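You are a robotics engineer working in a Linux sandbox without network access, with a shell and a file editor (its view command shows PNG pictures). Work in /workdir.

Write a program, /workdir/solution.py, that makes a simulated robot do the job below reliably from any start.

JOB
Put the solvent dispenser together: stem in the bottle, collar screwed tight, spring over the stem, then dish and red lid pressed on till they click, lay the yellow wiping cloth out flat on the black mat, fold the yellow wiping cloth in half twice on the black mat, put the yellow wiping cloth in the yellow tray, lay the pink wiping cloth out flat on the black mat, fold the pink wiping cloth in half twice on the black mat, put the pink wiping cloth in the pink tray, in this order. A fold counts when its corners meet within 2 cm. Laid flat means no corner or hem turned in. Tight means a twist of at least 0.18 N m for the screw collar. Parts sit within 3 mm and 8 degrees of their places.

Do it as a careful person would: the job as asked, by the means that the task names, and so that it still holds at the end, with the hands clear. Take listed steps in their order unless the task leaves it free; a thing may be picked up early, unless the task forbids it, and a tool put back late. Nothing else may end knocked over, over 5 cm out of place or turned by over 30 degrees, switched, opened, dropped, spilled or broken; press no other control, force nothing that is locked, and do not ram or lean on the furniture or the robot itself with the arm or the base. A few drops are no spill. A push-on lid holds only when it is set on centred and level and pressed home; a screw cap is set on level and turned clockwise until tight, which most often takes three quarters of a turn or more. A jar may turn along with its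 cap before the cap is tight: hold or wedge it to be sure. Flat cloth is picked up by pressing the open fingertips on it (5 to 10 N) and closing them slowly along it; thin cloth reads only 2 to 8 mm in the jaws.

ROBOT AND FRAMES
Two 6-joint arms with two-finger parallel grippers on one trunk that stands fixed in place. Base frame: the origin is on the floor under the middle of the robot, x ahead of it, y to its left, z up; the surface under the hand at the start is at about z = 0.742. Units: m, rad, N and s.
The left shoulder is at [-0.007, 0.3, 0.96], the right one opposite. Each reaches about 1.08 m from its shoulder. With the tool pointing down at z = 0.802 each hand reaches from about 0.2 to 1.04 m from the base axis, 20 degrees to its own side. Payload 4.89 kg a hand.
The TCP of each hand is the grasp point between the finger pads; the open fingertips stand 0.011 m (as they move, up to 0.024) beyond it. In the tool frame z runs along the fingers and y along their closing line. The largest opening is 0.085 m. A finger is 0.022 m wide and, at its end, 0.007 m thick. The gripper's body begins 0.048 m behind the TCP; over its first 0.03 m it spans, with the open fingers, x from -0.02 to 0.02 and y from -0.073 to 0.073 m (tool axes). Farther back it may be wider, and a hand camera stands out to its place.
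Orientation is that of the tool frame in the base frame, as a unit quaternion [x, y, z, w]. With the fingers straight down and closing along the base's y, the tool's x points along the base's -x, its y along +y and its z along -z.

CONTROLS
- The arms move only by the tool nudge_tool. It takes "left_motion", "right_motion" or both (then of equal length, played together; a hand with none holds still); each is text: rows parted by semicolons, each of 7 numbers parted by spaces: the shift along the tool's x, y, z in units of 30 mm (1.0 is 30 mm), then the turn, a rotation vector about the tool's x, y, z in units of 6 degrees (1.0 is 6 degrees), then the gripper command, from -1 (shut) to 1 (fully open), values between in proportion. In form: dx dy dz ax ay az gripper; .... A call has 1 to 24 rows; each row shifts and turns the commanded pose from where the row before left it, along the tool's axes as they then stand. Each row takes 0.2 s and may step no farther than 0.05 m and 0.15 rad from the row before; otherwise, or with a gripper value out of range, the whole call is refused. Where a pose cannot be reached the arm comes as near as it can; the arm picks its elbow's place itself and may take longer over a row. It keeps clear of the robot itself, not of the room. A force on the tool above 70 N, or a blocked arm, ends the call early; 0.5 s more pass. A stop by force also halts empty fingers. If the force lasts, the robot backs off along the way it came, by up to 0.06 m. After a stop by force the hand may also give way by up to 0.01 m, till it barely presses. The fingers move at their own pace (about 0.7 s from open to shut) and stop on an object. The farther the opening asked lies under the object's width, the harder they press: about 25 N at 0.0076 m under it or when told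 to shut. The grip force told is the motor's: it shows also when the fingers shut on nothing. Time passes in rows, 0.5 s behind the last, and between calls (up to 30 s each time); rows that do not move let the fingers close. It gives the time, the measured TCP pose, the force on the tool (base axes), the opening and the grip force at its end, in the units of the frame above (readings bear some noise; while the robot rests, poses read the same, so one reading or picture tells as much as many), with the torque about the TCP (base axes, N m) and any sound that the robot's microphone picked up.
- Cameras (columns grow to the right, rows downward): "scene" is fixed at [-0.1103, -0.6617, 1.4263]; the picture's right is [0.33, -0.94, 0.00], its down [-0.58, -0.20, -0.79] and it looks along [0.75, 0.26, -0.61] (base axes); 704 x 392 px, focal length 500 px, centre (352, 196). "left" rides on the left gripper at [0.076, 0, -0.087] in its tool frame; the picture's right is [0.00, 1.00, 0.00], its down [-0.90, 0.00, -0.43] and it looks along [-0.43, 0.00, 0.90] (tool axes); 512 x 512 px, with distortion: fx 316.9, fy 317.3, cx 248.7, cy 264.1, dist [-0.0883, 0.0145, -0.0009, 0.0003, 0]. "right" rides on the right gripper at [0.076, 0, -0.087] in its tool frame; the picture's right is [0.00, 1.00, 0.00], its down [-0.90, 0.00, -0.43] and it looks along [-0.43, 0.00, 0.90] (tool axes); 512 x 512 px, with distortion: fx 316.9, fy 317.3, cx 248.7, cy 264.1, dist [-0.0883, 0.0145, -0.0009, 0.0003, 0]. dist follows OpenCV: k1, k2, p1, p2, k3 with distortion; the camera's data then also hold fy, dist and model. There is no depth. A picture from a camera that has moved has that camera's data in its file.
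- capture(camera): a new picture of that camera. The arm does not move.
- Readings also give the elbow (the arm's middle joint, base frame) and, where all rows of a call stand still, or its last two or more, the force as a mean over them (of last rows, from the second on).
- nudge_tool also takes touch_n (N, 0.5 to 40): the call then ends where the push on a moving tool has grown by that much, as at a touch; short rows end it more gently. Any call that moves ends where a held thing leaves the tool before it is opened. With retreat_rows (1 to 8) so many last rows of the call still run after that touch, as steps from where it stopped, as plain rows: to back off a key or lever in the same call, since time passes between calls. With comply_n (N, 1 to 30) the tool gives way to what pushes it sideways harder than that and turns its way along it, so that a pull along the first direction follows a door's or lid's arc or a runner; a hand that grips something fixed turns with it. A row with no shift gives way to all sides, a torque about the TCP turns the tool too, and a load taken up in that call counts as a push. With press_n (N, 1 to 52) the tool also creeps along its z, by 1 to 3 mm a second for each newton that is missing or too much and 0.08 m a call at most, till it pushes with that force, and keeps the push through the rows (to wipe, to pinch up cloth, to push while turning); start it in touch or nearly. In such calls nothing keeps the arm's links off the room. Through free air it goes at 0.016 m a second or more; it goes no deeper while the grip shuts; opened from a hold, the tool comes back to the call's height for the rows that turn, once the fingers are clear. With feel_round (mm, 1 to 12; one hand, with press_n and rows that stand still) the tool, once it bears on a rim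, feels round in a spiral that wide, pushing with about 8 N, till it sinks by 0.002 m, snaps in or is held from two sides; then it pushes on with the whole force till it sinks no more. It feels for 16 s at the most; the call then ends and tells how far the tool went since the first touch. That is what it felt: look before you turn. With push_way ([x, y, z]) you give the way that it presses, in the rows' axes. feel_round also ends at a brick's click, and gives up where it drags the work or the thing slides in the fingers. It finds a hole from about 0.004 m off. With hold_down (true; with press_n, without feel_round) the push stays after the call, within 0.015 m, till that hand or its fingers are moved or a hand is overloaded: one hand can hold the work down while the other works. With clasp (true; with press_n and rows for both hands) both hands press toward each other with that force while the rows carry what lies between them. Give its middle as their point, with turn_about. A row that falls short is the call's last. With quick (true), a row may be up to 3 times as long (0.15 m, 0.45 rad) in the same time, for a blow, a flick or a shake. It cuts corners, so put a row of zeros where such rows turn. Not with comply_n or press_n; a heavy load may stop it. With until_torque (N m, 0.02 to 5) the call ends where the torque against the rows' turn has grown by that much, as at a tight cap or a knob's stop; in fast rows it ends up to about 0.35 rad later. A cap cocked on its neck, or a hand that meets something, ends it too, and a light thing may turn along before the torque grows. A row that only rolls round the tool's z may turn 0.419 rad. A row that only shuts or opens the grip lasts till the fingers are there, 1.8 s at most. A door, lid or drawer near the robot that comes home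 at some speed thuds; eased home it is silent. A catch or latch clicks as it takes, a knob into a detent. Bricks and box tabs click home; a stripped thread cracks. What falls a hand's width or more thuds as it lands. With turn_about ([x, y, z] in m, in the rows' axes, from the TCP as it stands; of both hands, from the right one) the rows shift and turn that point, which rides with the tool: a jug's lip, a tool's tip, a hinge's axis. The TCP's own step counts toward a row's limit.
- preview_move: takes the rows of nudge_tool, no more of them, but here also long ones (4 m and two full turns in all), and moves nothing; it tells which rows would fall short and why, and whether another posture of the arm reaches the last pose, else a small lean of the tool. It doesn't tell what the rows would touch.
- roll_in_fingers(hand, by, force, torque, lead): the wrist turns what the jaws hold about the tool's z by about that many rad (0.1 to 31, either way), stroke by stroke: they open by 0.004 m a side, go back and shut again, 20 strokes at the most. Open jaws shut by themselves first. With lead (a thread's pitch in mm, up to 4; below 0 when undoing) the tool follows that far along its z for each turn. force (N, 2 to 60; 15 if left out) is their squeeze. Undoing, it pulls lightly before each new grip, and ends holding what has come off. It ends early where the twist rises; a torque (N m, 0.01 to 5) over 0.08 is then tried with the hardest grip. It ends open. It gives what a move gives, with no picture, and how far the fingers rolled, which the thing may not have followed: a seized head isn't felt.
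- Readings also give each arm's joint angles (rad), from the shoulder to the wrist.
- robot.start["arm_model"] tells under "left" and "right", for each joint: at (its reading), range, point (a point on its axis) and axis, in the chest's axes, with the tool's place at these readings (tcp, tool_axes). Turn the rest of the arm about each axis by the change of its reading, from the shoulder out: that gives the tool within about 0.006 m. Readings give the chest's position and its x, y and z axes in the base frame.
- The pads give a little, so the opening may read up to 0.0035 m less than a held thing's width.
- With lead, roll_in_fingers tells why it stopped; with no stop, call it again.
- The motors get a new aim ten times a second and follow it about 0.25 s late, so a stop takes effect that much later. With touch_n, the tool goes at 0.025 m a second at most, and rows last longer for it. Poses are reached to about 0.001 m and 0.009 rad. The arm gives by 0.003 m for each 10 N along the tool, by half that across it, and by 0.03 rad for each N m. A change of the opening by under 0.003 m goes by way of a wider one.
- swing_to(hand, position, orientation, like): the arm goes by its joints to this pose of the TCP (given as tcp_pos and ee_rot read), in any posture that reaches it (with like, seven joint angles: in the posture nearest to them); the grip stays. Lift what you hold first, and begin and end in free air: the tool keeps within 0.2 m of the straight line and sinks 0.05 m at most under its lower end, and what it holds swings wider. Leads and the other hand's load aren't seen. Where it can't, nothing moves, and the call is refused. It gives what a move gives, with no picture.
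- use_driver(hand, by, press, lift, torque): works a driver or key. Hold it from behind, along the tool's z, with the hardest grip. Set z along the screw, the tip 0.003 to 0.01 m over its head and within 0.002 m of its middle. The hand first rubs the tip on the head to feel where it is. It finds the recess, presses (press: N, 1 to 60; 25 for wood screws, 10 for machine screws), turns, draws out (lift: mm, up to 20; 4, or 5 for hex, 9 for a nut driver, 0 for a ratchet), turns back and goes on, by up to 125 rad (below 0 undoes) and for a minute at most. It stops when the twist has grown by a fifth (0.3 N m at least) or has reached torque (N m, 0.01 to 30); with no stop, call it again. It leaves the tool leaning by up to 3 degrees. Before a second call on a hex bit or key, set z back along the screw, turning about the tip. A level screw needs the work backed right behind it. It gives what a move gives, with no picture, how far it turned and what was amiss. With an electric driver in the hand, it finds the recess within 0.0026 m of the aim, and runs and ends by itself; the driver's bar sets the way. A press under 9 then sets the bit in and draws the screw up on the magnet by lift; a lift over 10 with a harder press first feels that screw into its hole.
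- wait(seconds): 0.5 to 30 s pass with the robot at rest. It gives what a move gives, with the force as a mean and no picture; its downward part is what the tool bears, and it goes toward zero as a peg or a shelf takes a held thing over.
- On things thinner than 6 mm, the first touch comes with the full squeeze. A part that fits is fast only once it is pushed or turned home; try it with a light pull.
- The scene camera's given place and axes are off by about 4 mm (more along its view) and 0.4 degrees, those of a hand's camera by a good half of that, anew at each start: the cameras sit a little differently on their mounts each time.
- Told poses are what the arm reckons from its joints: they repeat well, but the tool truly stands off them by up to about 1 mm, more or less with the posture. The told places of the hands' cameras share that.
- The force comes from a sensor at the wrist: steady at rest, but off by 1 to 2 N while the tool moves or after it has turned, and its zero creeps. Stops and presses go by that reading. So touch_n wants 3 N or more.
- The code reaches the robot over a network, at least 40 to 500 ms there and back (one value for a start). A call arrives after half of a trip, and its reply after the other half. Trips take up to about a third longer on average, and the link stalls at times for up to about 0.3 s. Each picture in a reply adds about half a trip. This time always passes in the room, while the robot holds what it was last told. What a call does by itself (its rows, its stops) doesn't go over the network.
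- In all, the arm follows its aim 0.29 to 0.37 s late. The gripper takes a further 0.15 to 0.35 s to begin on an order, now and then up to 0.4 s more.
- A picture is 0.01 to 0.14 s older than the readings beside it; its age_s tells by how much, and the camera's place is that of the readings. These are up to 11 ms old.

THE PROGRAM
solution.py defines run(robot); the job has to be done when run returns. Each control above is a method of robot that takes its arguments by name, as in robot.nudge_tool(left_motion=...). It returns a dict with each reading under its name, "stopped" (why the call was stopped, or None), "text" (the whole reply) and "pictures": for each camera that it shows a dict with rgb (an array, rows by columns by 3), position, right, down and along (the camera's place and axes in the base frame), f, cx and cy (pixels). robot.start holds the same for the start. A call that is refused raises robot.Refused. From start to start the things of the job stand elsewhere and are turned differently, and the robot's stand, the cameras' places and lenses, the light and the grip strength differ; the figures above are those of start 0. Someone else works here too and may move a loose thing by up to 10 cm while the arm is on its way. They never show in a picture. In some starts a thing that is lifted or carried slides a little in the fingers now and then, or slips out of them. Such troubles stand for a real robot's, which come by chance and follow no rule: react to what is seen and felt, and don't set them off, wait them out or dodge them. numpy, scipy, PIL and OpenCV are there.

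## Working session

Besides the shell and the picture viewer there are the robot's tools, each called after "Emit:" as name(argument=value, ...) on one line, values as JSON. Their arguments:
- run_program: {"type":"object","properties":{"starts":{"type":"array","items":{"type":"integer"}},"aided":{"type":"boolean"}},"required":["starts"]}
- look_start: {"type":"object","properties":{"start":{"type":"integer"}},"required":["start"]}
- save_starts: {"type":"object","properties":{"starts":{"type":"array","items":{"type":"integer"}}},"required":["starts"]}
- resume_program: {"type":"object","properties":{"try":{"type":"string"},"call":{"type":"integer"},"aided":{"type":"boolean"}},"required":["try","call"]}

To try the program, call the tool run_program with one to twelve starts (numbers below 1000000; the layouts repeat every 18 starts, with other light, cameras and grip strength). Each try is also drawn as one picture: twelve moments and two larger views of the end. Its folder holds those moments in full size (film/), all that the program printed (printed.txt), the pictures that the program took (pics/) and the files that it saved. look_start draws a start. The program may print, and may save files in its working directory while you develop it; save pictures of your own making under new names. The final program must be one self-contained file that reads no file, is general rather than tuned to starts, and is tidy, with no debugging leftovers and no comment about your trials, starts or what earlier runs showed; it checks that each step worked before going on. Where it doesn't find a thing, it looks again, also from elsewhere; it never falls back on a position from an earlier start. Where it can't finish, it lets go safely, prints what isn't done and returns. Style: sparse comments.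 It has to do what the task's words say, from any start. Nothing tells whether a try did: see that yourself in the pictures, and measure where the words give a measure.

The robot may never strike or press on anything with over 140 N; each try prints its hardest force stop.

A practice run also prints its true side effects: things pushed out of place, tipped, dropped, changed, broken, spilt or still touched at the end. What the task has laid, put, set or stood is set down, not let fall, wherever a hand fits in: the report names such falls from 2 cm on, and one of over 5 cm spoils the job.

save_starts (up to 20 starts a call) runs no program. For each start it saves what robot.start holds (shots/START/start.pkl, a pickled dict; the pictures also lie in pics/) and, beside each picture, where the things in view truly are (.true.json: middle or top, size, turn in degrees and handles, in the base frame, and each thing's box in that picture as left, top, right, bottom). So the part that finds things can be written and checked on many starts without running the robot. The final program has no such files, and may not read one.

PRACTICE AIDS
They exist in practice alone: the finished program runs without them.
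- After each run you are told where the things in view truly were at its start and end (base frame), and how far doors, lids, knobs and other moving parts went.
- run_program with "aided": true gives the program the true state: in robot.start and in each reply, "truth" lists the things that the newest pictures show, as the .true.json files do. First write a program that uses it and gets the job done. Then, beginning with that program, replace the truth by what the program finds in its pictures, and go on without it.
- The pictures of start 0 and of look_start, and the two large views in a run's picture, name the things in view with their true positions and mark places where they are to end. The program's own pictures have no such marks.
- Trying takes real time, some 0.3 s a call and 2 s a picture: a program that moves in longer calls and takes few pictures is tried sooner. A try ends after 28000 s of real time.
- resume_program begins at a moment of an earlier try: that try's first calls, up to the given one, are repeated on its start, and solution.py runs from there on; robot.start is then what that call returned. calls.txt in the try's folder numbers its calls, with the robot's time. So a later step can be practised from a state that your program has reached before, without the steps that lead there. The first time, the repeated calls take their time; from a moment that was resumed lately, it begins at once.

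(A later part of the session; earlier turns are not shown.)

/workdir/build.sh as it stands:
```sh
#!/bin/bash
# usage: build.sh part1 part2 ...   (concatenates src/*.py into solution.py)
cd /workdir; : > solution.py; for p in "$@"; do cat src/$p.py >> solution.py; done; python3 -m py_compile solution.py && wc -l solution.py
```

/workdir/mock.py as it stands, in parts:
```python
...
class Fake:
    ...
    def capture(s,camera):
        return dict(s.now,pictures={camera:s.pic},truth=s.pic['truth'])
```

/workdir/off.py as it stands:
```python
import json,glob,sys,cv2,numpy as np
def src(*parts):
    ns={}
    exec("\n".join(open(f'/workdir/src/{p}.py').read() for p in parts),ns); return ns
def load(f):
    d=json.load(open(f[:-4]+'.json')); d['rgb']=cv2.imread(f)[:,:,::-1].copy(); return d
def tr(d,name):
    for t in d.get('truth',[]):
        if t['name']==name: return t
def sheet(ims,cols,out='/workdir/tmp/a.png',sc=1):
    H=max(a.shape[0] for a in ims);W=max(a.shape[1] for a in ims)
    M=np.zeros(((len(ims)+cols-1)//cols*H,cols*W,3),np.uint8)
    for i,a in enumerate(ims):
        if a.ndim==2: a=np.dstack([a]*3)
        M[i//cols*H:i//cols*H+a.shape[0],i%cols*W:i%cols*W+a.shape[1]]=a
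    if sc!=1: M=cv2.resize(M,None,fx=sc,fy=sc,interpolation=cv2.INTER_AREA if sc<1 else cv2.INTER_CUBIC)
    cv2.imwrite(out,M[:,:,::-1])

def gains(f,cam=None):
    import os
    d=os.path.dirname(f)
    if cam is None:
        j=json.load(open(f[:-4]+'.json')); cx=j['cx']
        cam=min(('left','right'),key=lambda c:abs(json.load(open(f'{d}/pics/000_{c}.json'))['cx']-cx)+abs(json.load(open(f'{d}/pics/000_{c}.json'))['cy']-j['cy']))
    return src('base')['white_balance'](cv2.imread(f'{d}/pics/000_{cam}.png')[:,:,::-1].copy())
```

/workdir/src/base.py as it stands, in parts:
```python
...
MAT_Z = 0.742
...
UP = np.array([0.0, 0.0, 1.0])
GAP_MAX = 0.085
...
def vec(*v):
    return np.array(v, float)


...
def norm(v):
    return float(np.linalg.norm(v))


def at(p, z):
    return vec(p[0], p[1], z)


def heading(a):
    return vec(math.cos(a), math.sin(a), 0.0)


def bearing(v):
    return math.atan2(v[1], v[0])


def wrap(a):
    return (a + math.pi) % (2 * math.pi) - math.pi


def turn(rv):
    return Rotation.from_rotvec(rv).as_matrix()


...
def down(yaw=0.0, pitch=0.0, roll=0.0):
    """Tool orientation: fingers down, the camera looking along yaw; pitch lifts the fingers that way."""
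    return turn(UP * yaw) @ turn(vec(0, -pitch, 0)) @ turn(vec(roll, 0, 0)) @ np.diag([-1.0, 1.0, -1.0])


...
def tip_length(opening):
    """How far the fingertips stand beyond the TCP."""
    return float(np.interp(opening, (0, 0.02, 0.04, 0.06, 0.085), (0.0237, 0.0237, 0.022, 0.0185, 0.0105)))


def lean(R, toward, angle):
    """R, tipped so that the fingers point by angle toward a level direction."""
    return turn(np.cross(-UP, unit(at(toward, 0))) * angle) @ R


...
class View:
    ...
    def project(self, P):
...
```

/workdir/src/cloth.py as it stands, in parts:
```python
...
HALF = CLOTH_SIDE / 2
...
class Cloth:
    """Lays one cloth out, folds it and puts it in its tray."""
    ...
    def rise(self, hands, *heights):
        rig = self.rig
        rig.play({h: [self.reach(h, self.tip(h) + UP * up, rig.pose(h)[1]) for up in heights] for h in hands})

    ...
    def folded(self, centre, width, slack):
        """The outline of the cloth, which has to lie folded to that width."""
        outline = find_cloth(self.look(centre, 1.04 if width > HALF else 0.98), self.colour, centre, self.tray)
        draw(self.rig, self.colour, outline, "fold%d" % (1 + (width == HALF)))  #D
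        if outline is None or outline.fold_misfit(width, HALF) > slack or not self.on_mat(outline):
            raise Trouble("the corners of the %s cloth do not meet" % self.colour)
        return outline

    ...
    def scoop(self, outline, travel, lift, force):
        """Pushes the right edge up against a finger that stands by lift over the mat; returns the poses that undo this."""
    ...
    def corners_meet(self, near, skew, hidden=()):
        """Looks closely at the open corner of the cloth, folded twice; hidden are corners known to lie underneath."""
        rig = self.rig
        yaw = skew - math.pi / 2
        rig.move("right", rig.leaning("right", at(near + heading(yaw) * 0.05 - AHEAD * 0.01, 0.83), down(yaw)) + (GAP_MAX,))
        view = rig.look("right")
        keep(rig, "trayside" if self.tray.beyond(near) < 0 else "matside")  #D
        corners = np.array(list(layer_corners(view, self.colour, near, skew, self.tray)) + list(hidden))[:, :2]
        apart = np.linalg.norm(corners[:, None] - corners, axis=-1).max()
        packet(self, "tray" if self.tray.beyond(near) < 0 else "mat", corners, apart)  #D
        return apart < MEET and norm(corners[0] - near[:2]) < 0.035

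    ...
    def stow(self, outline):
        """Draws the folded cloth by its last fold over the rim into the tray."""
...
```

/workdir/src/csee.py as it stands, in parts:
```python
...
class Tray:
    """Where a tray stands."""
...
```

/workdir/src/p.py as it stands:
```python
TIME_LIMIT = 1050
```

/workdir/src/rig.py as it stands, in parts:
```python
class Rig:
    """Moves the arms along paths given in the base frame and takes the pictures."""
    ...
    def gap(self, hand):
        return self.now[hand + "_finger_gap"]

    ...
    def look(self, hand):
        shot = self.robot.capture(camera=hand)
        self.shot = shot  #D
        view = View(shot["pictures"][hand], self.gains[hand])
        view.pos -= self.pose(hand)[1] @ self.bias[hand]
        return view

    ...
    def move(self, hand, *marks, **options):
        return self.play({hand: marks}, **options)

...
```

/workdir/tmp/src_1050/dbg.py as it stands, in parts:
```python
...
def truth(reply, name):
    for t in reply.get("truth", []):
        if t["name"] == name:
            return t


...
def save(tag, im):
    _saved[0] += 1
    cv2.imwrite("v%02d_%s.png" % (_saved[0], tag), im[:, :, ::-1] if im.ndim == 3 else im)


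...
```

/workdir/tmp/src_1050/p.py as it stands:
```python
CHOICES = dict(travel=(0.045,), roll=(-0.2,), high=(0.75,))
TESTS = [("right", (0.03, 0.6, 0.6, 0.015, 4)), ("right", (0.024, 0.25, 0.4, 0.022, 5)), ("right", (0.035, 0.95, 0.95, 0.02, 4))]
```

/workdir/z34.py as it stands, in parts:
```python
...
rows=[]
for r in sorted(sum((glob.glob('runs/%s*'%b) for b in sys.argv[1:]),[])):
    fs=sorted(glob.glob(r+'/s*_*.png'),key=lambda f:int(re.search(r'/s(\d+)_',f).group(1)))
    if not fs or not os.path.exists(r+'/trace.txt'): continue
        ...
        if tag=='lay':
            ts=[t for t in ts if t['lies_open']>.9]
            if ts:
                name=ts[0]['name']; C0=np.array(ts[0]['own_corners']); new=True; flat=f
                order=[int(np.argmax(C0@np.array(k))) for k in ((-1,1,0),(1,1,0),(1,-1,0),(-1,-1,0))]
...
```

View /workdir/tmp/a.png

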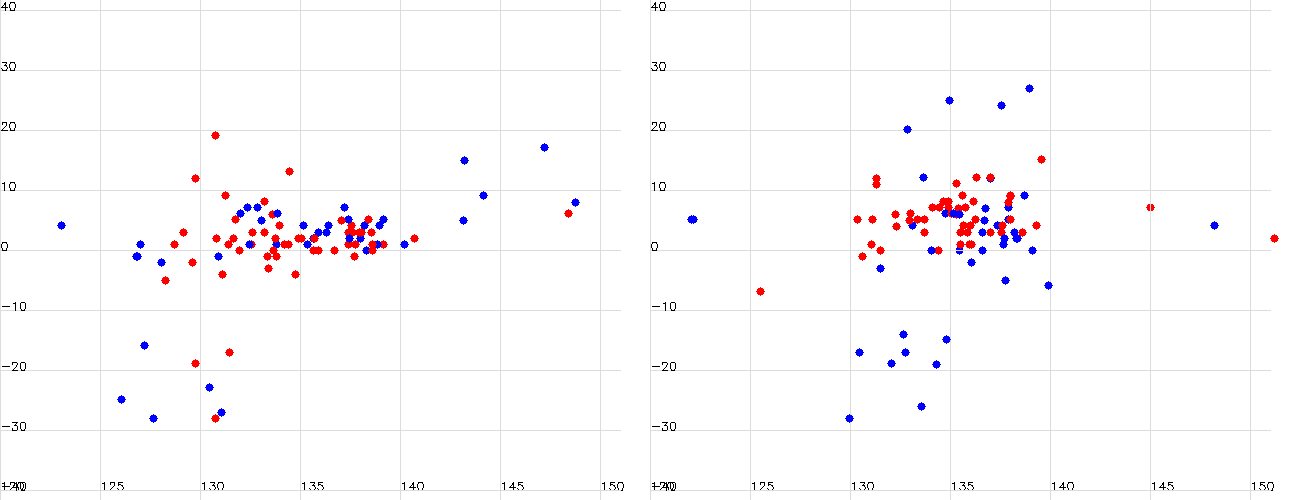

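```bash
cd /workdir
python3 z29.py 038 > /dev/null; python3 - <<'EOF'
import pickle,numpy as np
R=pickle.load(open('/workdir/tmp/f1.pkl','rb'))
for B in(0,1):
  for grp in((30,31,32),(34,),(36,38)):
    A=np.array([r[3:13] for r in R if r[2]==B and r[0] in grp and abs(r[5])<14 and abs(r[10])<16])
    print('B' if B else 'R',grp,len(A),'of',sum(r[2]==B and r[0] in grp for r in R),'mean',np.round(A.mean(0),1),'sd',np.round(A.std(0),1))
EOF
```

```text
R (30, 31, 32) 20 of 20 mean [148.8 124.5   1.7   5.7  28.7 128.7 143.7   6.8   8.1  25.9] sd [26.3 26.7  2.1  3.3  8.4 18.7 18.   3.5  3.6  3.8]
R (34,) 11 of 11 mean [138.1 131.6   3.3   6.3  29.1 134.  138.    4.9   9.2  25.5] sd [12.6 14.1  4.3  3.4 12.   6.2  5.7  2.6  2.4  4.9]
R (36, 38) 23 of 27 mean [145.9 124.9   1.4   7.2  33.9 123.3 148.6   4.5   9.   27.7] sd [26.8 26.3  3.4  1.8 15.1 20.3 20.6  4.   3.   9.8]
B (30, 31, 32) 14 of 19 mean [139.5 132.3   3.4  -4.4  26.7 135.7 136.7   2.6  -5.2  27.5] sd [11.6 11.5  2.   2.5  3.1  7.1  7.2  4.3  3.2  9. ]
B (34,) 4 of 6 mean [149.7 118.4   4.7  -2.8  30.9 128.3 143.5   3.7  -0.8  31.4] sd [24.6 33.6  1.5  2.5  7.3 15.6 15.3  2.9  2.9 14.9]
B (36, 38) 8 of 19 mean [161.5 112.    1.2  -5.1  39.3 110.4 160.4   3.   -5.8  42.8] sd [19.6 20.8  4.5  9.8 17.1 18.3 18.5  6.6  7.9 13.7]
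```

View /workdir/tmp/a.png

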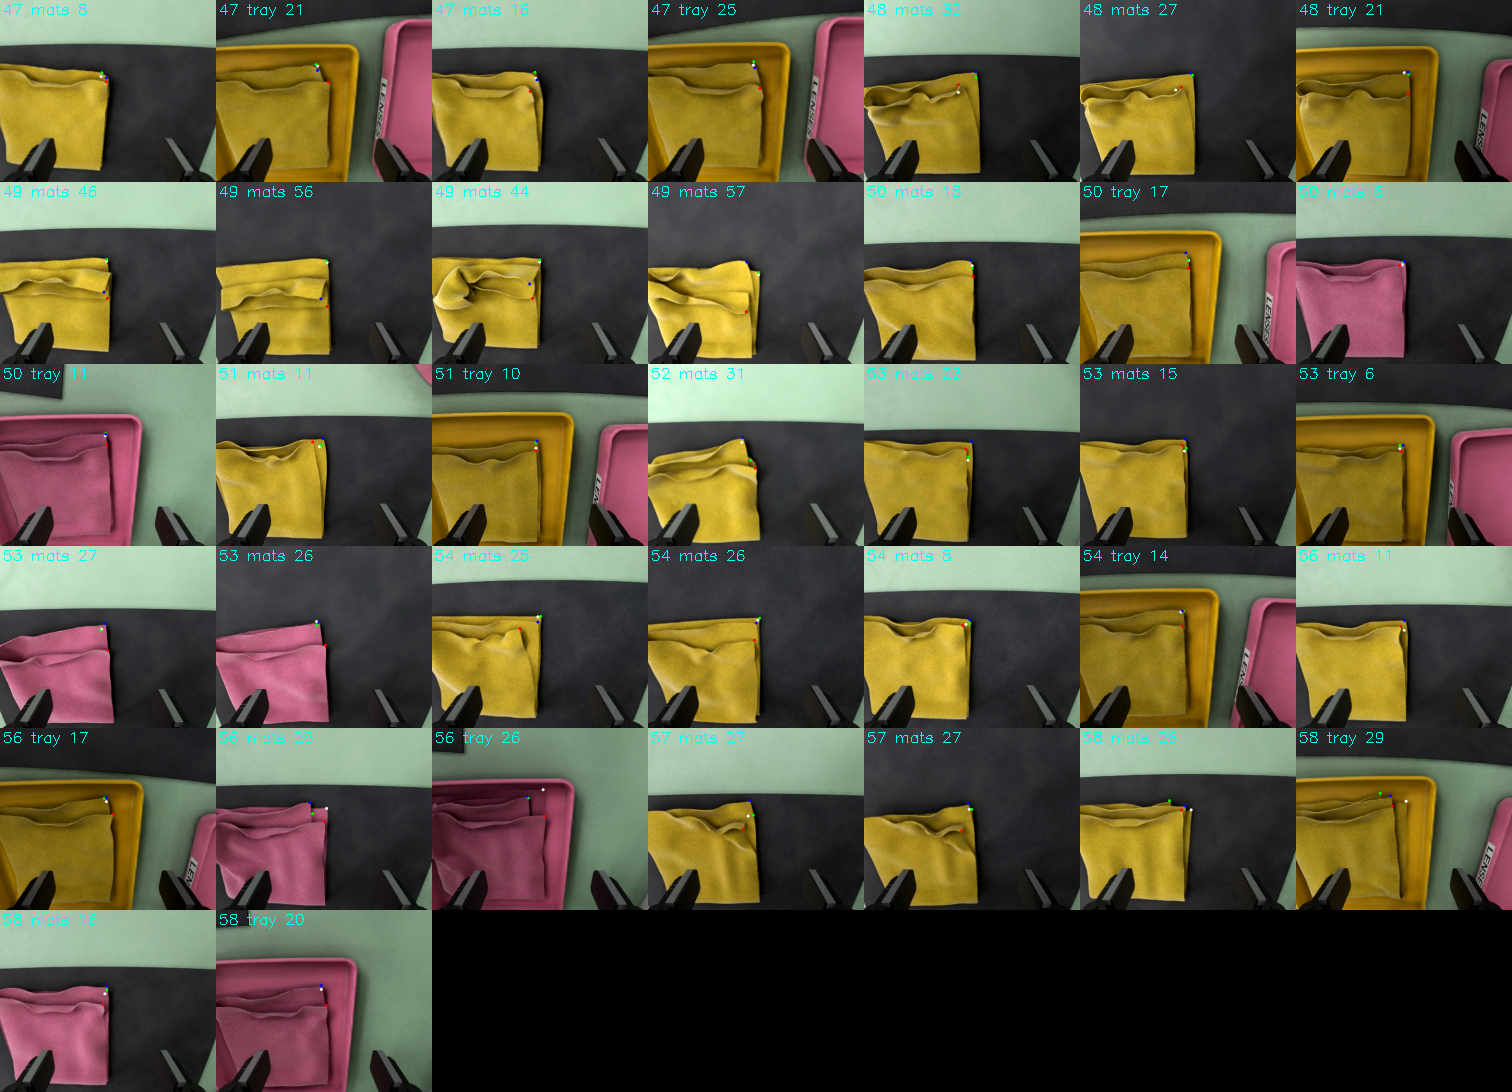

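```bash
cd /workdir && cat > z35.py <<'EOF'
from off import *
import re,os
out={'R':[],'B':[]}
for r in sorted(sum((glob.glob('runs/%s*'%b) for b in sys.argv[1:]),[])):
    fs=sorted(glob.glob(r+'/s*_*.json'),key=lambda f:int(re.search(r'/s(\d+)_',f).group(1)))
    cur=None
    for f in fs:
        tag=f.split('_')[-1][:-5]
        if tag not in('lay','fold1','mid','matside','trayside'): continue
        d=json.load(open(f)); ts=[t for t in d['truth'] if 'wiping' in t['name']]
        if tag=='lay':
            ts=[t for t in ts if t['lies_open']>.9]
            if ts:
                name=ts[0]['name']; C=np.array(ts[0]['own_corners']); new=True
                order=[int(np.argmax(C@np.array(k))) for k in ((-1,1,0),(1,1,0),(1,-1,0),(-1,-1,0))]
            continue
        t=[t for t in ts if t['name']==name]
        if not t: continue
        C=np.array(t[0]['own_corners'])[order]*1000
        I=lambda a:' '.join('%3d'%x for x in np.round(a).ravel())
        if tag=='fold1' and new:
            new=False
            e=max(np.linalg.norm((C[1]-C[0])[:2]),np.linalg.norm((C[2]-C[3])[:2]))
            cur=[r[6:8]+' '+r[-2:]+' F1 '+I((C[1]-C[0])[:2])+'|'+I((C[2]-C[3])[:2])]
            if e<17: out['B' if order.index(1) in(1,3) else 'R'].append(cur)
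        elif tag in('matside','trayside'):
            D=C[:,None]-C
            cur.append(' %s y%s x4%3d z%s =%2.0f'%(tag[0].upper(),I((C[1:]-C[0])[:,1]),(C[3]-C[0])[0],I((C[2:]-C[0])[:,2]),np.linalg.norm(D[...,:2],axis=-1).max()))
for k in out:
    print(k)
    for c in out[k]: print(''.join(c))
EOF
python3 z35.py 032 034 036 038
```

```text
R
32 09 F1   3   4|  4   5 M y -4  16   3 x4 -3 z 11  15 =22 T y -1  12  -2 x4 -5 z 12  11 =15
32 10 F1   3   6|  7  10 M y  4  10 -13 x4-35 z  4  36 =42 T y  2   8  -8 x4 -6 z  3  12 =16
32 11 F1   1   4|  5   9 M y -7   8   4 x4 -2 z 17  14 =17 T y  2   4   1 x4 -3 z 18  10 =10
32 16 F1   1   6|  7  10 M y  2  22  20 x4 -8 z  0   7 =22 T y  3   3   2 x4  3 z  2   9 = 7
32 18 F1   0   9|  8   9 M y  6  15  11 x4 -4 z  2  15 =15 T y  3  10  -1 x4  1 z  2  12 =11
32 19 F1   0   5|  8   8 M y  4   6   2 x4 -8 z  5   7 = 9 T y  4   5  -2 x4 -3 z  4   5 = 7
32 20 F1   3   6|  5   5 M y  3 -17 -15 x4-29 z  1  30 =42 T y -2 -24 -18 x4-15 z 13  22 =28
34 24 F1   1   8|  6   9 M y  3   2 -12 x4-10 z 22  24 =19 M y  3   0 -12 x4 -5 z 20  21 =17
34 24 F1   6   5|  7  10 M y  3   2 -16 x4-11 z 22  34 =25 M y  3  -1  -8 x4 -8 z 21  28 =16
34 27 F1   4   3|  4   5 M y -1   6   0 x4 -7 z 15  13 =12 T y  0   3 -10 x4  2 z 12   9 =13
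34 28 F1   7   4|  6   6 M y  0   9  -1 x4 -5 z 14  16 =14 T y  2   6 -10 x4  1 z  9  11 =16
34 29 F1  -1   8|  3  11 M y  5   1   0 x4-10 z 13  13 =11 T y  0  -3 -24 x4  5 z 18   7 =25
34 29 F1   2   9|  9  10
34 32 F1  -1   4|  5  10 M y  0  14   8 x4-11 z  8  13 =14 M y -1   6  -6 x4 -7 z  8  14 =12 T y  1   7 -10 x4 -2 z  7  12 =17
34 32 F1  -3   3|  0  12 M y  0   3 -10 x4-17 z  3  37 =20 M y  0   2 -14 x4 -7 z  3  25 =16
34 33 F1   3   5|  1   6 M y  1  12   2 x4 -5 z  4  18 =12 T y  0   2 -17 x4  5 z  4  11 =20
34 34 F1   5   5|  5   9 M y  1   4  -6 x4 -3 z  2   7 =10 T y -1  -1 -14 x4 -7 z  4   8 =16
36 35 F1   1   8|  1  15 M y  6  11  12 x4-16 z  0  11 =20 T y  4   3  -7 x4 -4 z  4  10 =12
36 36 F1   9   7|  5   8 M y  2  11   5 x4 -8 z 22  22 =17 T y  3   6  -6 x4 -5 z 11  12 =12
36 37 F1  -5   6|  9  10 M y  5  19  14 x4-14 z  3   6 =20 T y  4   8  -4 x4 -7 z  5   9 =12
36 38 F1   0   5|  5   5 M y  1   6  -1 x4 -7 z 18  18 = 8
36 38 F1  12  11| -7  12 M y  7  11   9 x4  8 z  4  19 =15 T y  2   2 -11 x4  3 z  7  14 =16
36 39 F1   2   7|  1   8
36 39 F1   2   7|  4  10 M y  6   7  -1 x4 -9 z 10  17 =13 T y -1   0 -11 x4-12 z  7  14 =19
36 44 F1   2   8|  7  12 M y  2  -7 -19 x4-14 z 13  19 =28 M y  2  -9 -24 x4 -7 z 13  18 =28
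36 45 F1   0   8|  6   9 M y  3   4   0 x4 -8 z  3  13 = 9 T y -4  -7 -22 x4-13 z  4   8 =26
36 46 F1  -1   6| -1  13 M y -1  10   3 x4 -7 z  0  16 =14 T y  1   5 -12 x4  2 z  3  14 =20
36 46 F1   2   6|  3  11 M y-12  20   6 x4  5 z  9  13 =35
36 46 F1   3  12| 12   6 M y 12  11   2 x4-18 z 15  12 =22 M y  5   4 -15 x4-13 z 11  10 =24
38 47 F1   1   7|  0   6 M y  5   2  -1 x4  6 z 18  24 = 8 T y  2  -2 -16 x4 10 z 18  16 =21
38 47 F1  -2  10|  7   8 M y  8   4  -7 x4 -6 z 26  28 =16 T y  4   0 -21 x4  4 z 24  22 =25
38 49 F1   0   5|  3  10 M y  3 -31 -43 x4  1 z 18   9 =46 M y  3 -37 -53 x4  1 z 20   9 =56
38 49 F1   1   6| 11   4 M y  3 -16 -40 x4 -8 z 30  12 =44 M y  4  17 -40 x4-15 z  7  18 =57
38 50 F1   1   6|  5   8 M y  4   6   2 x4 -3 z 12  11 = 6 T y  3   3  -8 x4  3 z 11   9 =11
38 51 F1   2   5|  5  11 M y  2   9   7 x4 -7 z  1   8 =11 T y  7   9  -1 x4  0 z  4   8 =10
38 53 F1   0   9|  6   5 M y  4  23  16 x4 -2 z  2   9 =23 M y  4  15   9 x4 -2 z  4   9 =15 T y  4   5  -1 x4  2 z  4   9 = 6
38 54 F1   2   5|  7  11 M y  1  -5 -10 x4-19 z  7  15 =25 M y  3  -2 -22 x4 -4 z  6   6 =26
38 54 F1   3   7|  8  10 M y  2   7   3 x4 -3 z  9  21 = 8 T y  2   2 -12 x4  2 z  9  18 =14
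38 56 F1  -4   7|  3  11 M y  5  11   8 x4 -3 z  1  16 =11 T y  4   5 -10 x4  8 z  5  14 =17
38 58 F1   2   7|  4   3 M y  5  11  -5 x4 -2 z 11  25 =16 T y  5   6 -13 x4  5 z  9  19 =20
B
32 10 F1   5  -4|  6  -5
32 14 F1   1  -8| -5  -9
32 18 F1   3  -3|  0  -2 M y -1   4  -3 x4  1 z  4   6 = 7 T y  2   1 -14 x4  3 z  7   5 =16
32 20 F1   3  -2|  6  -5 M y -4  11   1 x4 -9 z  2   6 =16 T y  0   6 -11 x4 -6 z  3   6 =17
34 25 F1   5  -5|  7  -4 M y -6   5 -10 x4  0 z 15  15 =16 T y -4   1 -11 x4 -3 z 12  13 =13
34 27 F1   7  -5|  2  -3 M y -6   1 -14 x4  0 z  2  11 =16
34 27 F1   4  -2|  0   1 M y -6  -2 -39 x4  2 z  2  12 =39
34 28 F1   3   1|  6   3 M y  1   4 -10 x4 -1 z 12  16 =14 T y  1   2 -15 x4  2 z  6  10 =17
36 36 F1   1   2|  4  -4 M y -2   6 -10 x4 -7 z 11  19 =17
36 42 F1  12  -3|  5  -8 M y-18  18 -12 x4-16 z -4   7 =41
36 45 F1 -16   3|-14   3
36 45 F1   0   0|  8  -5 M y -2   4  -7 x4 -8 z 19  15 =11
38 50 F1  -2  -2|  0  -3 M y -2   8 -10 x4  1 z 11  10 =18 T y  1  10  -7 x4  0 z  9   9 =17
38 53 F1  -2   1|  2   3 M y -1   8 -19 x4  7 z  5  18 =27 M y -4   0 -24 x4 10 z  4  13 =26
38 57 F1   3   1| -1  -3 M y  2  18  -8 x4 -5 z  0  22 =27 M y  1   7 -19 x4 -8 z  3  20 =27
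```

```bash
cd /workdir && sed -n '122,126p' runs/025_start396/calls.txt | cut -c1-150; cat src/x16.py | head -50; cat src/x12.py; grep -h "PACKET" runs/030*/log.txt | cut -c1-200 | head; for r in 036_start1045 036_start1046 034_start1029 034_start1033 034_start1024 038_start1048 038_start1056; do echo $r; grep -h PACKET runs/$r/log.txt | awk '{print $2, $NF}' | tr '\n' ';'; done
```

```text
122 214.2 s capture
123 216.9 s nudge_tool
124 217.0 s capture
125 219.3 s nudge_tool
126 221.0 s nudge_tool


def boot(robot, mat, colour="yellow"):
    st = robot.start
    pics = dict(st.get("pictures") or {})
    for h in HANDS:
        pics[h] = robot.capture(camera="right")["pictures"]["right"]
    st["pictures"] = pics
    rig = Rig(robot)
    rig.wall = mat[0] + 0.445
    c = Cloth(rig, mat, colour, [])
    c.tray = Tray(np.array([[5, 5, 0], [5, 6, 0], [6, 6, 0], [6, 5, 0.0]]))
    return rig, c


def state(c, tag):
    o = find_cloth(c.look(c.mat + vec(0.02, 0, 0), 1.12), c.colour, c.mat, c.tray)
    C = np.array(ctruth(c.rig, c.colour)["own_corners"])
    rows = []
    for tip in o.tips():
        k = np.argmin(np.linalg.norm(C - tip, axis=1))
        rows.append((norm((C[k] - tip)[:2]), k, C[k][2] - 0.743, o.outset(tip), tip))
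    print(tag, " ".join("%d:%.0f/z%.0f/n%.0f" % (k, 1000 * d, 1000 * z, 1000 * n) for d, k, z, n, _ in rows), ctruth(c.rig, c.colour)["lies_open"], c.rig.now["time_s"])
    worst = max(rows, key=lambda r: r[0])
    return o, worst[4], worst[0]


def close(c, tip, into, tag):
    rig = c.rig
    for yaw, pitch in ((bearing(into), 0.75), (bearing(into) + 1.2, 0.75), (bearing(into), -0.2)):
        R = down(wrap(yaw), pitch)
        along = R @ vec(-0.43, 0, 0.9)
        p = tip + into * 0.012 - along * 0.17 - R @ vec(0.076, 0, -0.087)
        p = p + UP * max(0, 0.8 - p[2])
        rig.move("right", (at(rig.pose("right")[0], 0.9), rig.pose("right")[1], GAP_MAX), (at(p, 0.9), R), (p, R))
        v = rig.look("right")
        u = v.project(tip + into * 0.012)
        im = cv2.resize(cv2.getRectSubPix(v.rgb, (130, 130), (float(u[0]), float(u[1])))[::-1, ::-1], (390, 390), interpolation=cv2.INTER_CUBIC)
        for p in ctruth(rig, c.colour)["own_corners"]:
            q = 195 - (v.project(p) - u) * 3
            cv2.circle(im, (int(q[0]), int(q[1])), 3, (255, 0, 0), -1)
        save(tag, im)
    rig.move("right", (at(rig.pose("right")[0], 0.9), rig.pose("right")[1]))


def iron(c, tip, into, force, start=0.03, run=0.04):
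    rig = c.rig
    R = down(wrap(2 * (bearing(into) - math.pi / 2)) / 2)
    c.set_on({"right": (tip + into * start, R, STILL)}, 0.004)
    p, R = rig.pose("right")


def resumed(robot):
    pics = robot.start.setdefault("pictures", {})
    if "right" not in pics:
        pics["right"] = robot.capture(camera="right")["pictures"]["right"]
    pics.setdefault("left", pics["right"])
    rig = Rig(robot)
    t = robot.capture(camera="scene")
    mat = np.array(truth(t, "black mat")["top"])
    colour = min(("yellow", "pink"), key=lambda k: norm(np.array((truth(t, k + " wiping cloth") or {"centre": [9, 9, 9]})["centre"]) - mat))
    rig.wall = mat[0] + 0.445
    c = Cloth(rig, mat, colour, [(mat + vec(0.24, 0, 0), 0.028, 0.88)])
    t = truth(t, colour + " tray")
    c.tray = Tray(np.array([at(t["top"], 0) + heading(math.radians(t["yaw"] + 45 + 90 * k)) * 0.134 for k in range(4)]))
    return rig, mat, colour, c


def run(robot):
    rig, mat, colour, c = resumed(robot)
    o = find_cloth(rig.look("right"), colour, mat, c.tray)
    c.stow(o)
    peek_tray(c, "end")
036_start1045
mat 396.2;tray 457.1;mat 955.8;036_start1046
mat 389.2;tray 419.7;mat 779.1;mat 978.5;mat 1034.4;034_start1029
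mat 511.8;tray 553.0;034_start1033
mat 446.2;tray 475.9;034_start1024
mat 486.0;mat 509.1;mat 926.6;mat 950.0;038_start1048
mat 430.4;mat 454.4;tray 482.9;038_start1056
mat 455.6;tray 485.3;mat 789.0;tray 820.2;
```

```bash
cd /workdir && awk '$2>365 && $2<400' runs/036_start1046/calls.txt | tr '\n' ';'; echo; grep -n "scooped\|PACKET\|^mat\|fold misfit" runs/036_start1046/log.txt | head -8 | cut -c1-220; diff <(sed -n '/def scoop/,$p' src/cloth_032.txt) <(sed -n '/def scoop/,$p' src/cloth.py) | grep '^<' | cut -c1-200
```

```text
210 366.2 s nudge_tool;211 367.9 s nudge_tool;212 369.3 s nudge_tool;213 370.7 s nudge_tool;214 373.1 s nudge_tool;215 374.3 s nudge_tool;216 376.1 s nudge_tool;217 376.2 s capture;218 378.3 s nudge_tool;219 380.1 s nudge_tool;220 383.1 s nudge_tool;221 384.3 s nudge_tool;222 385.6 s nudge_tool;223 385.7 s capture;224 389.2 s nudge_tool;225 389.3 s capture;226 392.7 s nudge_tool;227 392.8 s capture;228 395.7 s nudge_tool;229 397.4 s nudge_tool;230 398.8 s nudge_tool;
1:mat [0.5502, -0.382, 0.742]
84:fold misfit [9.0, 3.0, 5.0, 8.0] area 1.0209
85:scooped 0.052 0.004 0.0001 374.3 0.004 6.5
88:fold misfit [8.0, 6.0, 12.0, 3.0] area 1.046
91:  PACKET mat [[7, -10, 0], [8, -11, 1], [0, -7, 16]] spread 14/est14 seen [[-1, -7], [-1, 2], [0, 1], [8, -9], [5, -9]] top 0.775 open 0.26 389.2
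92:scooped 0.036 0.0104 0.0009 403.1 0.0104 16.3
95:  PACKET tray [[0, 1, 2], [-8, 5, 3], [2, -12, 14]] spread 20/est22 seen [[1, -12], [-8, 8], [0, 1], [0, 1]] top 0.772 open 0.26 419.7
155:fold misfit [7.0, 4.0, 4.0, 7.0] area 1.0203
<     def scoop(self, outline, travel, lift, force, least):
<         """Pushes the right edge up against a finger that stands by lift over the mat; true if the jaws then hold that much."""
<         if rig.gap("right") > least:
<             return True
<         rig.move("right", *[pose(k, z) for k in (0.8, 0.6, 0.4, 0.2, 0, 0)], press_n=3)
<         return False
<         """Takes the scooped edge over to the left one; if the lower layer stays behind, lays it back instead."""
<                 tip = middle - way * (radius + 0.001 * k) * math.cos(k * math.pi) + UP * (0.8 * radius * math.sin(k * math.pi) + 0.004 + 0.011 * k)
<                 yield tip - R[:, 2] * TIP, R
<             self.carry({"right": list(arc(6, 4, 2, 1))})
<             R = rig.pose("right")[1]
<             self.carry({"right": [((nr + fr) / 2 - way * 0.002 + UP * 0.006 - R[:, 2] * TIP, R)]}, step=0.015)
<             self.let_go({"right": -way * 0.016}, 0.03)
<         for travel in (0.045, 0.05, 0.047, 0.052):
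<             if self.scoop(outline, travel, 0.0025, 16, 0.001) and self.turn_over(outline, travel):
<                 self.locate_tray()
<                 outline = self.folded(outline.middle + LEFT * HALF / 2, HALF, 0.016)
<                 peek(self, outline.box()[3], "mat")  #D
<                 return outline
<             outline = self.folded(outline.middle, CLOTH_SIDE, 0.014)
<         raise Trouble("the edge of the %s cloth was not caught" % self.colour)
<         for travel in (0.035, 0.04, 0.045):
<             if self.scoop(outline, travel, 0.015, 8, 0.0022):
<                 break
<             outline = self.folded(outline.middle, HALF, 0.018)
<         else:
<             raise Trouble("the folded %s cloth was not caught" % self.colour)
<         end = self.tray.middle + way * (HALF / 2 - travel + 0.009)
<         tail, last = tip + heading(yaw + math.pi / 2) * 0.08, tip
<         path += [(end - way * 0.04 + UP * 0.05, self.tray.skew), (end + way * 0.004 + UP * 0.03, self.tray.skew), (end + UP * 0.012, self.tray.skew)]
<         peek_tray(self, "end")  #D
<         peek(self, self.tray.middle + turn(UP * self.tray.skew) @ vec(0.07, 0.07, 0), "tray")  #D
<         for attempt in range(8):
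<                 return self.stow(self.fold_along(self.fold_across(self.lay_flat(outline, 2 * (attempt > 0)))))
```

```bash
cd /workdir && grep "T lay" runs/036_start1046/log.txt | sed -n 1,5p | cut -c1-160; grep -n "T fold1" runs/036_start1046/log.txt | head -1
cat > src/x17.py <<'EOF'


def resumed(robot):
    pics = robot.start.setdefault("pictures", {})
    if "right" not in pics:
        pics["right"] = robot.capture(camera="right")["pictures"]["right"]
    pics.setdefault("left", pics["right"])
    rig = Rig(robot)
    t = robot.capture(camera="scene")
    mat = np.array(truth(t, "black mat")["top"])
    rig.wall = mat[0] + 0.445
    c = Cloth(rig, mat, "yellow", [(mat + vec(0.24, 0, 0), 0.028, 0.88)])
    t = truth(t, "yellow tray")
    c.tray = Tray(np.array([at(t["top"], 0) + heading(math.radians(t["yaw"] + 45 + 90 * k)) * 0.134 for k in range(4)]))
    return rig, c


def layers(c, tag, skew=0.0):
    t = truth(c.rig.robot.capture(camera="scene"), "yellow wiping cloth")
    C = np.array(t["own_corners"])[ORDER]
    print(tag, np.round(1000 * (C[1:] - C[0]) @ turn(UP * skew)).astype(int).tolist(), "L1", C[0].tolist(), "top", t["top_z"], "gap", c.rig.gap("right"), c.rig.now["time_s"])
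    return C


def side_view(c, p, yaw, tag, dist=0.2, pitch=0.75):
    rig = c.rig
    R = down(yaw, pitch)
    q = p - R @ vec(-0.43, 0, 0.9) * dist - R @ vec(0.076, 0, -0.087)
    q = q + UP * max(0, 0.815 - q[2])
    rig.move("right", (at(rig.pose("right")[0], 0.9), rig.pose("right")[1], GAP_MAX), (at(q, 0.9), R), (q, R))
    v = rig.look("right")
    u = v.project(p)
    im = cv2.getRectSubPix(v.rgb, (280, 170), (float(u[0]), float(u[1])))[::-1, ::-1]
    save(tag, cv2.resize(np.clip((im - 10.0) * 1.4, 0, 255).astype(np.uint8), None, fx=2, fy=2, interpolation=cv2.INTER_CUBIC))
    rig.move("right", (at(rig.pose("right")[0], 0.9), rig.pose("right")[1]))


def stroke(c, fixed, way, first, last, force, step=0.0):
    """One finger stays at fixed, the other one (step higher) goes from first to last along way."""
    rig = c.rig
    flat = down(wrap(2 * bearing(way) - math.pi) / 2)

    def pose(o, z):
        R = lean(flat, way, math.atan2(step, o + 0.007))
        y = R[:, 1] * np.sign(R[:, 1] @ way)
        return at(fixed, z) + y * o / 2 - R[:, 2] * tip_length(o), R, o

    p, R, _ = pose(first, MAT_Z)
    rig.move("right", (p + UP * 0.08, R, first), (p + UP * 0.035, R))
    rig.move("right", (p, R), step=0.008, touch_n=3)
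    z = MAT_Z + rig.pose("right")[0][2] - p[2]
    n = max(3, math.ceil(abs(last - first) / 0.007))
    rig.move("right", *[pose(first + (last - first) * k, z) for k in np.clip(np.arange(-1, n + 3) / n, 0, 1)], press_n=force)
    print("stroke z", round(z - MAT_Z, 4), round(rig.pose("right")[0][2] - pose(last, MAT_Z)[0][2], 4), "gap", rig.gap("right"), rig.now["right_ft_force"])
    c.rise(["right"], 0.02, 0.1)
EOF
cat > src/p2.py <<'EOF'


ORDER = [0, 1, 2, 3]


def run(robot):
    rig, c = resumed(robot)
    layers(c, "bed")
EOF
```

```text
  T lay [[0.442, -0.006, 0.741], [0.424, -0.119, 0.741], [0.435, -0.161, 0.756], [0.616, -0.046, 0.741]] 0.34 0.786 
  T lay [[0.564, -0.527, 0.745], [0.547, -0.375, 0.743], [0.682, -0.176, 0.741], [0.446, -0.315, 0.743]] 0.67 0.768 
  T lay [[0.394, -0.526, 0.745], [0.662, -0.505, 0.751], [0.651, -0.236, 0.743], [0.391, -0.259, 0.744]] 0.96 0.758 
  T lay [[0.435, -0.513, 0.746], [0.706, -0.505, 0.752], [0.713, -0.239, 0.743], [0.44, -0.241, 0.753]] 0.97 0.753 
  T lay [[0.553, -0.621, 0.759], [0.543, -0.604, 0.748], [0.551, -0.608, 0.747], [0.551, -0.609, 0.745]] 0.26 0.772 
83:  T fold1 [[0.57, -0.51, 0.743], [0.569, -0.497, 0.754], [0.57, -0.228, 0.746], [0.571, -0.234, 0.743]] 0.51 0.754 
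```

```bash
cd /workdir && cat > src/p2.py <<'EOF'


ORDER = [3, 2, 1, 0]


def catch(self, outline):
    self.scoop(outline, 0.035, 0.005, 16)
    layers(self, "caught")
    return 0.035


Cloth.catch = catch


def run(robot):
    rig, c = resumed(robot)
    layers(c, "bed")
    o = c.folded(c.mat + vec(-0.05, 0.08, 0), HALF, 0.03)
    try:
        c.stow(o)
    except Trouble as why:
        print(why)
    s = c.tray.skew
    ahead, left = heading(s), heading(s + math.pi / 2)
    C = layers(c, "tray", s)
    stroke(c, C[3] - ahead * 0.02 - left * 0.05, left, 0.004, 0.05, 4)
    C = layers(c, "ironed", s)
    out = C[np.argmax(C @ left)]
    short = (out - C[3]) @ left
    stroke(c, out - ahead * 0.025 + left * 0.002, -left, 0.035 + short, 0.033, 4, 0.006)
    C = layers(c, "fenced", s)
    c.corners_meet(c.tray.middle + turn(UP * s) @ vec(0.07, 0.07, 0), s)
EOF
./build.sh base see csee rig dbg cdbg disp cloth x17 p2
```

```text
1979 solution.py
```

Emit:
resume_program(try="036_start1046", call=225, aided=true)

```text
start 1046: the program crashed; ended at 390 s after 1 calls; force stops 0; side effects: none; picture: runs/039_start1046/film.png
truly, at the start (base frame, m): pump stem middle [0.82, -0.18, 0.751], turned -104.0 degrees; bronze spring middle [0.658, -0.367, 0.75], turned 87.0 degrees; screw collar middle [0.647, -0.287, 0.751], turned -83.0 degrees; steel dish middle [0.778, -0.498, 0.749], turned 168.0 degrees; red dust lid middle [0.89, -0.427, 0.748], turned -4.0 degrees; yellow wiping cloth middle [0.486, -0.091, 0.756], its own corners [[0.442, -0.006, 0.741], [0.424, -0.119, 0.741], [0.435, -0.161, 0.756], [0.616, -0.046, 0.741]], 34% lying open; black mat top [0.55, -0.385, 0.742], turned -90.0 degrees; yellow tray top [0.481, -0.678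, 0.744], turned -96.0 degrees; pink wiping cloth middle [0.736, -0.08, 0.76], its own corners [[0.754, -0.104, 0.742], [0.727, -0.187, 0.764], [0.694, -0.107, 0.791], [0.793, 0.014, 0.741]], 27% lying open; pink tray top [0.729, -0.672, 0.744], turned -83.0 degrees; yellow tray middle [0.481, -0.678, 0.755], turned -96.0 degrees; brass thumb nut middle [0.557, 0.117, 0.748], turned -90.0 degrees; pink tray middle [0.729, -0.672, 0.755], turned -83.0 degrees; brass thumb nut middle [0.495, 0.117, 0.748], turned -90.0 degrees; mist hood middle [0.557, 0.178, 0.765], turned -90.0 degrees; blue battery cell middle [0.7, 0.114, 0.753], turned -90.0 degrees
truly, at the end (base frame, m): pump stem middle [0.791, -0.384, 0.807], turned -60.0 degrees; bronze spring middle [0.791, -0.384, 0.846], turned 86.0 degrees; screw collar middle [0.791, -0.384, 0.829], turned 120.0 degrees; steel dish middle [0.791, -0.384, 0.866], turned 169.0 degrees; red dust lid middle [0.791, -0.384, 0.871], turned -19.0 degrees; yellow wiping cloth middle [0.506, -0.294, 0.748], its own corners [[0.564, -0.23, 0.759], [0.564, -0.223, 0.743], [0.572, -0.234, 0.744], [0.571, -0.233, 0.743]], 26% lying open; black mat top [0.55, -0.385, 0.742], turned -90.0 degrees; pink wiping cloth middle [0.736, -0.08, 0.76], its own corners [[0.754, -0.104, 0.742], [0.727, -0.187, 0.764], [0.694, -0.107, 0.791], [0.793, 0.014, 0.741]], 27% lying open; pink tray top [0.729, -0.672, 0.744], turned -83.0 degrees; mist hood middle [0.495, 0.178, 0.765], turned -90.0 degrees; mist hood middle [0.495, 0.24, 0.765], turned -90.0 degrees; mist hood middle [0.557, 0.178, 0.765], turned -90.0 degrees; brass thumb nut middle [0.495, 0.117, 0.748], turned -90.0 degrees; dispenser bottle middle [0.791, -0.384, 0.786], turned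 124.0 degrees; mist hood middle [0.557, 0.24, 0.765], turned -90.0 degrees; brass thumb nut middle [0.557, 0.117, 0.748], turned -90.0 degrees
Traceback (most recent call last):
  File "solution.py", line 1963, in run
    rig, c = resumed(robot)
             ~~~~~~~^^^^^^^
  File "solution.py", line 1906, in resumed
    c.tray = Tray(np.array([at(t["top"], 0) + heading(math.radians(t["yaw"] + 45 + 90 * k)) * 0.134 for k in range(4)]))
                               ~^^^^^^^
TypeError: 'NoneType' object is not subscriptable
```

```bash
cd /workdir && python3 - <<'EOF'
s=open('src/x17.py').read()
s=s.replace('''    t = truth(t, "yellow tray")
    c.tray = Tray(np.array([at(t["top"], 0) + heading(math.radians(t["yaw"] + 45 + 90 * k)) * 0.134 for k in range(4)]))
''','''    c.tray = Tray(np.array([vec(0.481, -0.678, 0) + heading(math.radians(-96 + 45 + 90 * k)) * 0.134 for k in range(4)]))
''').replace('''    t = truth(c.rig.robot.capture(camera="scene"), "yellow wiping cloth")
''','''    t = truth(c.rig.robot.capture(camera="right"), "yellow wiping cloth") or truth(c.rig.robot.capture(camera="scene"), "yellow wiping cloth")
    if t is None:
        return print(tag, "unseen")
''').replace('mat = np.array(truth(t, "black mat")["top"])','mat = vec(0.55, -0.385, 0.742)').replace('    t = robot.capture(camera="scene")\n','')
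open('src/x17.py','w').write(s)
EOF
./build.sh base see csee rig dbg cdbg disp cloth x17 p2
```

```text
1979 solution.py
```

Emit:
resume_program(try="036_start1046", call=225, aided=true)

```text
start 1046: the program ran to its end; ended at 443 s after 32 calls; force stops 0; side effects: none; picture: runs/040_start1046/film.png
truly, at the start (base frame, m): pump stem middle [0.82, -0.18, 0.751], turned -104.0 degrees; bronze spring middle [0.658, -0.367, 0.75], turned 87.0 degrees; screw collar middle [0.647, -0.287, 0.751], turned -83.0 degrees; steel dish middle [0.778, -0.498, 0.749], turned 168.0 degrees; red dust lid middle [0.89, -0.427, 0.748], turned -4.0 degrees; yellow wiping cloth middle [0.486, -0.091, 0.756], its own corners [[0.442, -0.006, 0.741], [0.424, -0.119, 0.741], [0.435, -0.161, 0.756], [0.616, -0.046, 0.741]], 34% lying open; black mat top [0.55, -0.385, 0.742], turned -90.0 degrees; yellow tray top [0.481, -0.678, 0.744], turned -96.0 degrees; pink wiping cloth middle [0.736, -0.08, 0.76], its own corners [[0.754, -0.104, 0.742], [0.727, -0.187, 0.764], [0.694, -0.107, 0.791], [0.793, 0.014, 0.741]], 27% lying open; pink tray top [0.729, -0.672, 0.744], turned -83.0 degrees; yellow tray middle [0.481, -0.678, 0.755], turned -96.0 degrees; brass thumb nut middle [0.557, 0.117, 0.748], turned -90.0 degrees; pink tray middle [0.729, -0.672, 0.755], turned -83.0 degrees; brass thumb nut middle [0.495, 0.117, 0.748], turned -90.0 degrees; mist hood middle [0.557, 0.178, 0.765], turned -90.0 degrees; blue battery cell middle [0.7, 0.114, 0.753], turned -90.0 degrees
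truly, at the end (base frame, m): bronze spring middle [0.791, -0.384, 0.846], turned 86.0 degrees; screw collar middle [0.791, -0.384, 0.829], turned 120.0 degrees; red dust lid middle [0.791, -0.384, 0.871], turned -19.0 degrees; yellow wiping cloth middle [0.484, -0.66, 0.748], its own corners [[0.555, -0.609, 0.756], [0.547, -0.594, 0.748], [0.554, -0.598, 0.746], [0.554, -0.599, 0.745]], 27% lying open; black mat top [0.55, -0.385, 0.742], turned -90.0 degrees; yellow tray top [0.481, -0.678, 0.744], turned -96.0 degrees; pink wiping cloth middle [0.736, -0.08, 0.76], its own corners [[0.754, -0.104, 0.742], [0.727, -0.187, 0.764], [0.694, -0.107, 0.791], [0.793, 0.014, 0.741]], 27% lying open; pink tray top [0.729, -0.672, 0.744], turned -83.0 degrees; yellow tray middle [0.481, -0.678, 0.755], turned -96.0 degrees; pink tray middle [0.729, -0.672, 0.755], turned -83.0 degrees; mist hood middle [0.495, 0.178, 0.765], turned -90.0 degrees; mist hood middle [0.495, 0.24, 0.765], turned -90.0 degrees; mist hood middle [0.557, 0.178, 0.765], turned -90.0 degrees; brass thumb nut middle [0.495, 0.117, 0.748], turned -90.0 degrees; mist hood middle [0.557, 0.24, 0.765], turned -90.0 degrees; brass thumb nut middle [0.557, 0.117, 0.748], turned -90.0 degrees
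bed [[1, -1, 1], [-7, 10, 0], [-7, 3, 16]] L1 [0.571, -0.233, 0.743] top 0.775 gap 0.0852 389.3
caught [[1, 0, 1], [-8, 10, 0], [-4, 2, 14]] L1 [0.572, -0.227, 0.743] top 0.772 gap 0.01 405.8
tray [[1, 1, 1], [-7, 3, 3], [2, -12, 14]] L1 [0.553, -0.609, 0.745] top 0.773 gap 0.0852 421.8
stroke z 0.0071 0.0076 gap 0.05 [0.3, -1.5, 2.8]
ironed [[0, 1, 1], [-7, 4, 3], [2, -10, 11]] L1 [0.554, -0.599, 0.745] top 0.772 gap 0.0504 432.3
stroke z 0.0284 0.0277 gap 0.0336 [0.4, -0.2, 4.0]
fenced [[0, 1, 1], [-7, 4, 3], [2, -10, 11]] L1 [0.554, -0.599, 0.745] top 0.772 gap 0.0332 439.3
```

```bash
cd /workdir && python3 - <<'EOF'
s=open('src/p2.py').read()
s=s[:s.index('    stroke(c, C[3]')]+'''    mid = C[0] - left * 0.07
    side_view(c, mid, 2.9, "far", 0.21, 0.8)
    side_view(c, mid - left * 0.06 - ahead * 0.05, 1.9, "right", 0.21, 0.8)
    rig.move("right", (at(mid, 0.88), down(s)))
    for back in (0.025, 0.07):
        stroke(c, C[0] - ahead * back - left * 0.128, left, 0.004, 0.06, 5)
        layers(c, "spread %.3f" % back, s)
    side_view(c, mid, 2.9, "far", 0.21, 0.8)
'''
open('src/p2.py','w').write(s)
EOF
./build.sh base see csee rig dbg cdbg disp cloth x17 p2
```

```text
1980 solution.py
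```

Emit:
resume_program(try="036_start1046", call=225, aided=true)

```text
start 1046: the program ran to its end; ended at 464 s after 42 calls; force stops 0; side effects: none; picture: runs/041_start1046/film.png
truly, at the start (base frame, m): pump stem middle [0.82, -0.18, 0.751], turned -104.0 degrees; bronze spring middle [0.658, -0.367, 0.75], turned 87.0 degrees; screw collar middle [0.647, -0.287, 0.751], turned -83.0 degrees; steel dish middle [0.778, -0.498, 0.749], turned 168.0 degrees; red dust lid middle [0.89, -0.427, 0.748], turned -4.0 degrees; yellow wiping cloth middle [0.486, -0.091, 0.756], its own corners [[0.442, -0.006, 0.741], [0.424, -0.119, 0.741], [0.435, -0.161, 0.756], [0.616, -0.046, 0.741]], 34% lying open; black mat top [0.55, -0.385, 0.742], turned -90.0 degrees; yellow tray top [0.481, -0.678, 0.744], turned -96.0 degrees; pink wiping cloth middle [0.736, -0.08, 0.76], its own corners [[0.754, -0.104, 0.742], [0.727, -0.187, 0.764], [0.694, -0.107, 0.791], [0.793, 0.014, 0.741]], 27% lying open; pink tray top [0.729, -0.672, 0.744], turned -83.0 degrees; yellow tray middle [0.481, -0.678, 0.755], turned -96.0 degrees; brass thumb nut middle [0.557, 0.117, 0.748], turned -90.0 degrees; pink tray middle [0.729, -0.672, 0.755], turned -83.0 degrees; brass thumb nut middle [0.495, 0.117, 0.748], turned -90.0 degrees; mist hood middle [0.557, 0.178, 0.765], turned -90.0 degrees; blue battery cell middle [0.7, 0.114, 0.753], turned -90.0 degrees
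truly, at the end (base frame, m): bronze spring middle [0.791, -0.384, 0.846], turned 86.0 degrees; screw collar middle [0.791, -0.384, 0.829], turned 120.0 degrees; red dust lid middle [0.791, -0.384, 0.871], turned -19.0 degrees; yellow wiping cloth middle [0.479, -0.649, 0.75], its own corners [[0.546, -0.601, 0.758], [0.532, -0.591, 0.754], [0.549, -0.594, 0.748], [0.547, -0.593, 0.745]], 25% lying open; black mat top [0.55, -0.385, 0.742], turned -90.0 degrees; yellow tray top [0.481, -0.678, 0.744], turned -96.0 degrees; pink wiping cloth middle [0.736, -0.08, 0.76], its own corners [[0.754, -0.104, 0.742], [0.727, -0.187, 0.764], [0.694, -0.107, 0.791], [0.793, 0.014, 0.741]], 27% lying open; pink tray top [0.729, -0.672, 0.744], turned -83.0 degrees; yellow tray middle [0.481, -0.678, 0.755], turned -96.0 degrees; pink tray middle [0.729, -0.672, 0.755], turned -83.0 degrees; mist hood middle [0.495, 0.178, 0.765], turned -90.0 degrees; mist hood middle [0.495, 0.24, 0.765], turned -90.0 degrees; mist hood middle [0.557, 0.178, 0.765], turned -90.0 degrees; brass thumb nut middle [0.495, 0.117, 0.748], turned -90.0 degrees; mist hood middle [0.557, 0.24, 0.765], turned -90.0 degrees; brass thumb nut middle [0.557, 0.117, 0.748], turned -90.0 degrees
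bed [[1, -1, 1], [-7, 10, 0], [-7, 3, 16]] L1 [0.571, -0.233, 0.743] top 0.775 gap 0.0852 389.3
caught [[2, 0, 1], [-7, 10, 0], [-4, 3, 14]] L1 [0.571, -0.228, 0.743] top 0.773 gap 0.0096 405.1
the yellow cloth does not lie folded in its tray
tray [[1, 1, 1], [-8, 5, 3], [1, -11, 13]] L1 [0.552, -0.609, 0.745] top 0.773 gap 0.0852 422.0
stroke z 0.0066 0.006 gap 0.0608 [-0.3, -1.1, 3.3]
spread 0.025 [[1, 0, 5], [-17, 0, 12], [0, -6, 16]] L1 [0.547, -0.593, 0.745] top 0.769 gap 0.0608 448.8
stroke z 0.0048 0.0041 gap 0.0604 [-1.1, -0.9, 4.7]
spread 0.070 [[2, -1, 3], [-15, 0, 9], [0, -8, 13]] L1 [0.547, -0.593, 0.745] top 0.766 gap 0.0596 457.2
```

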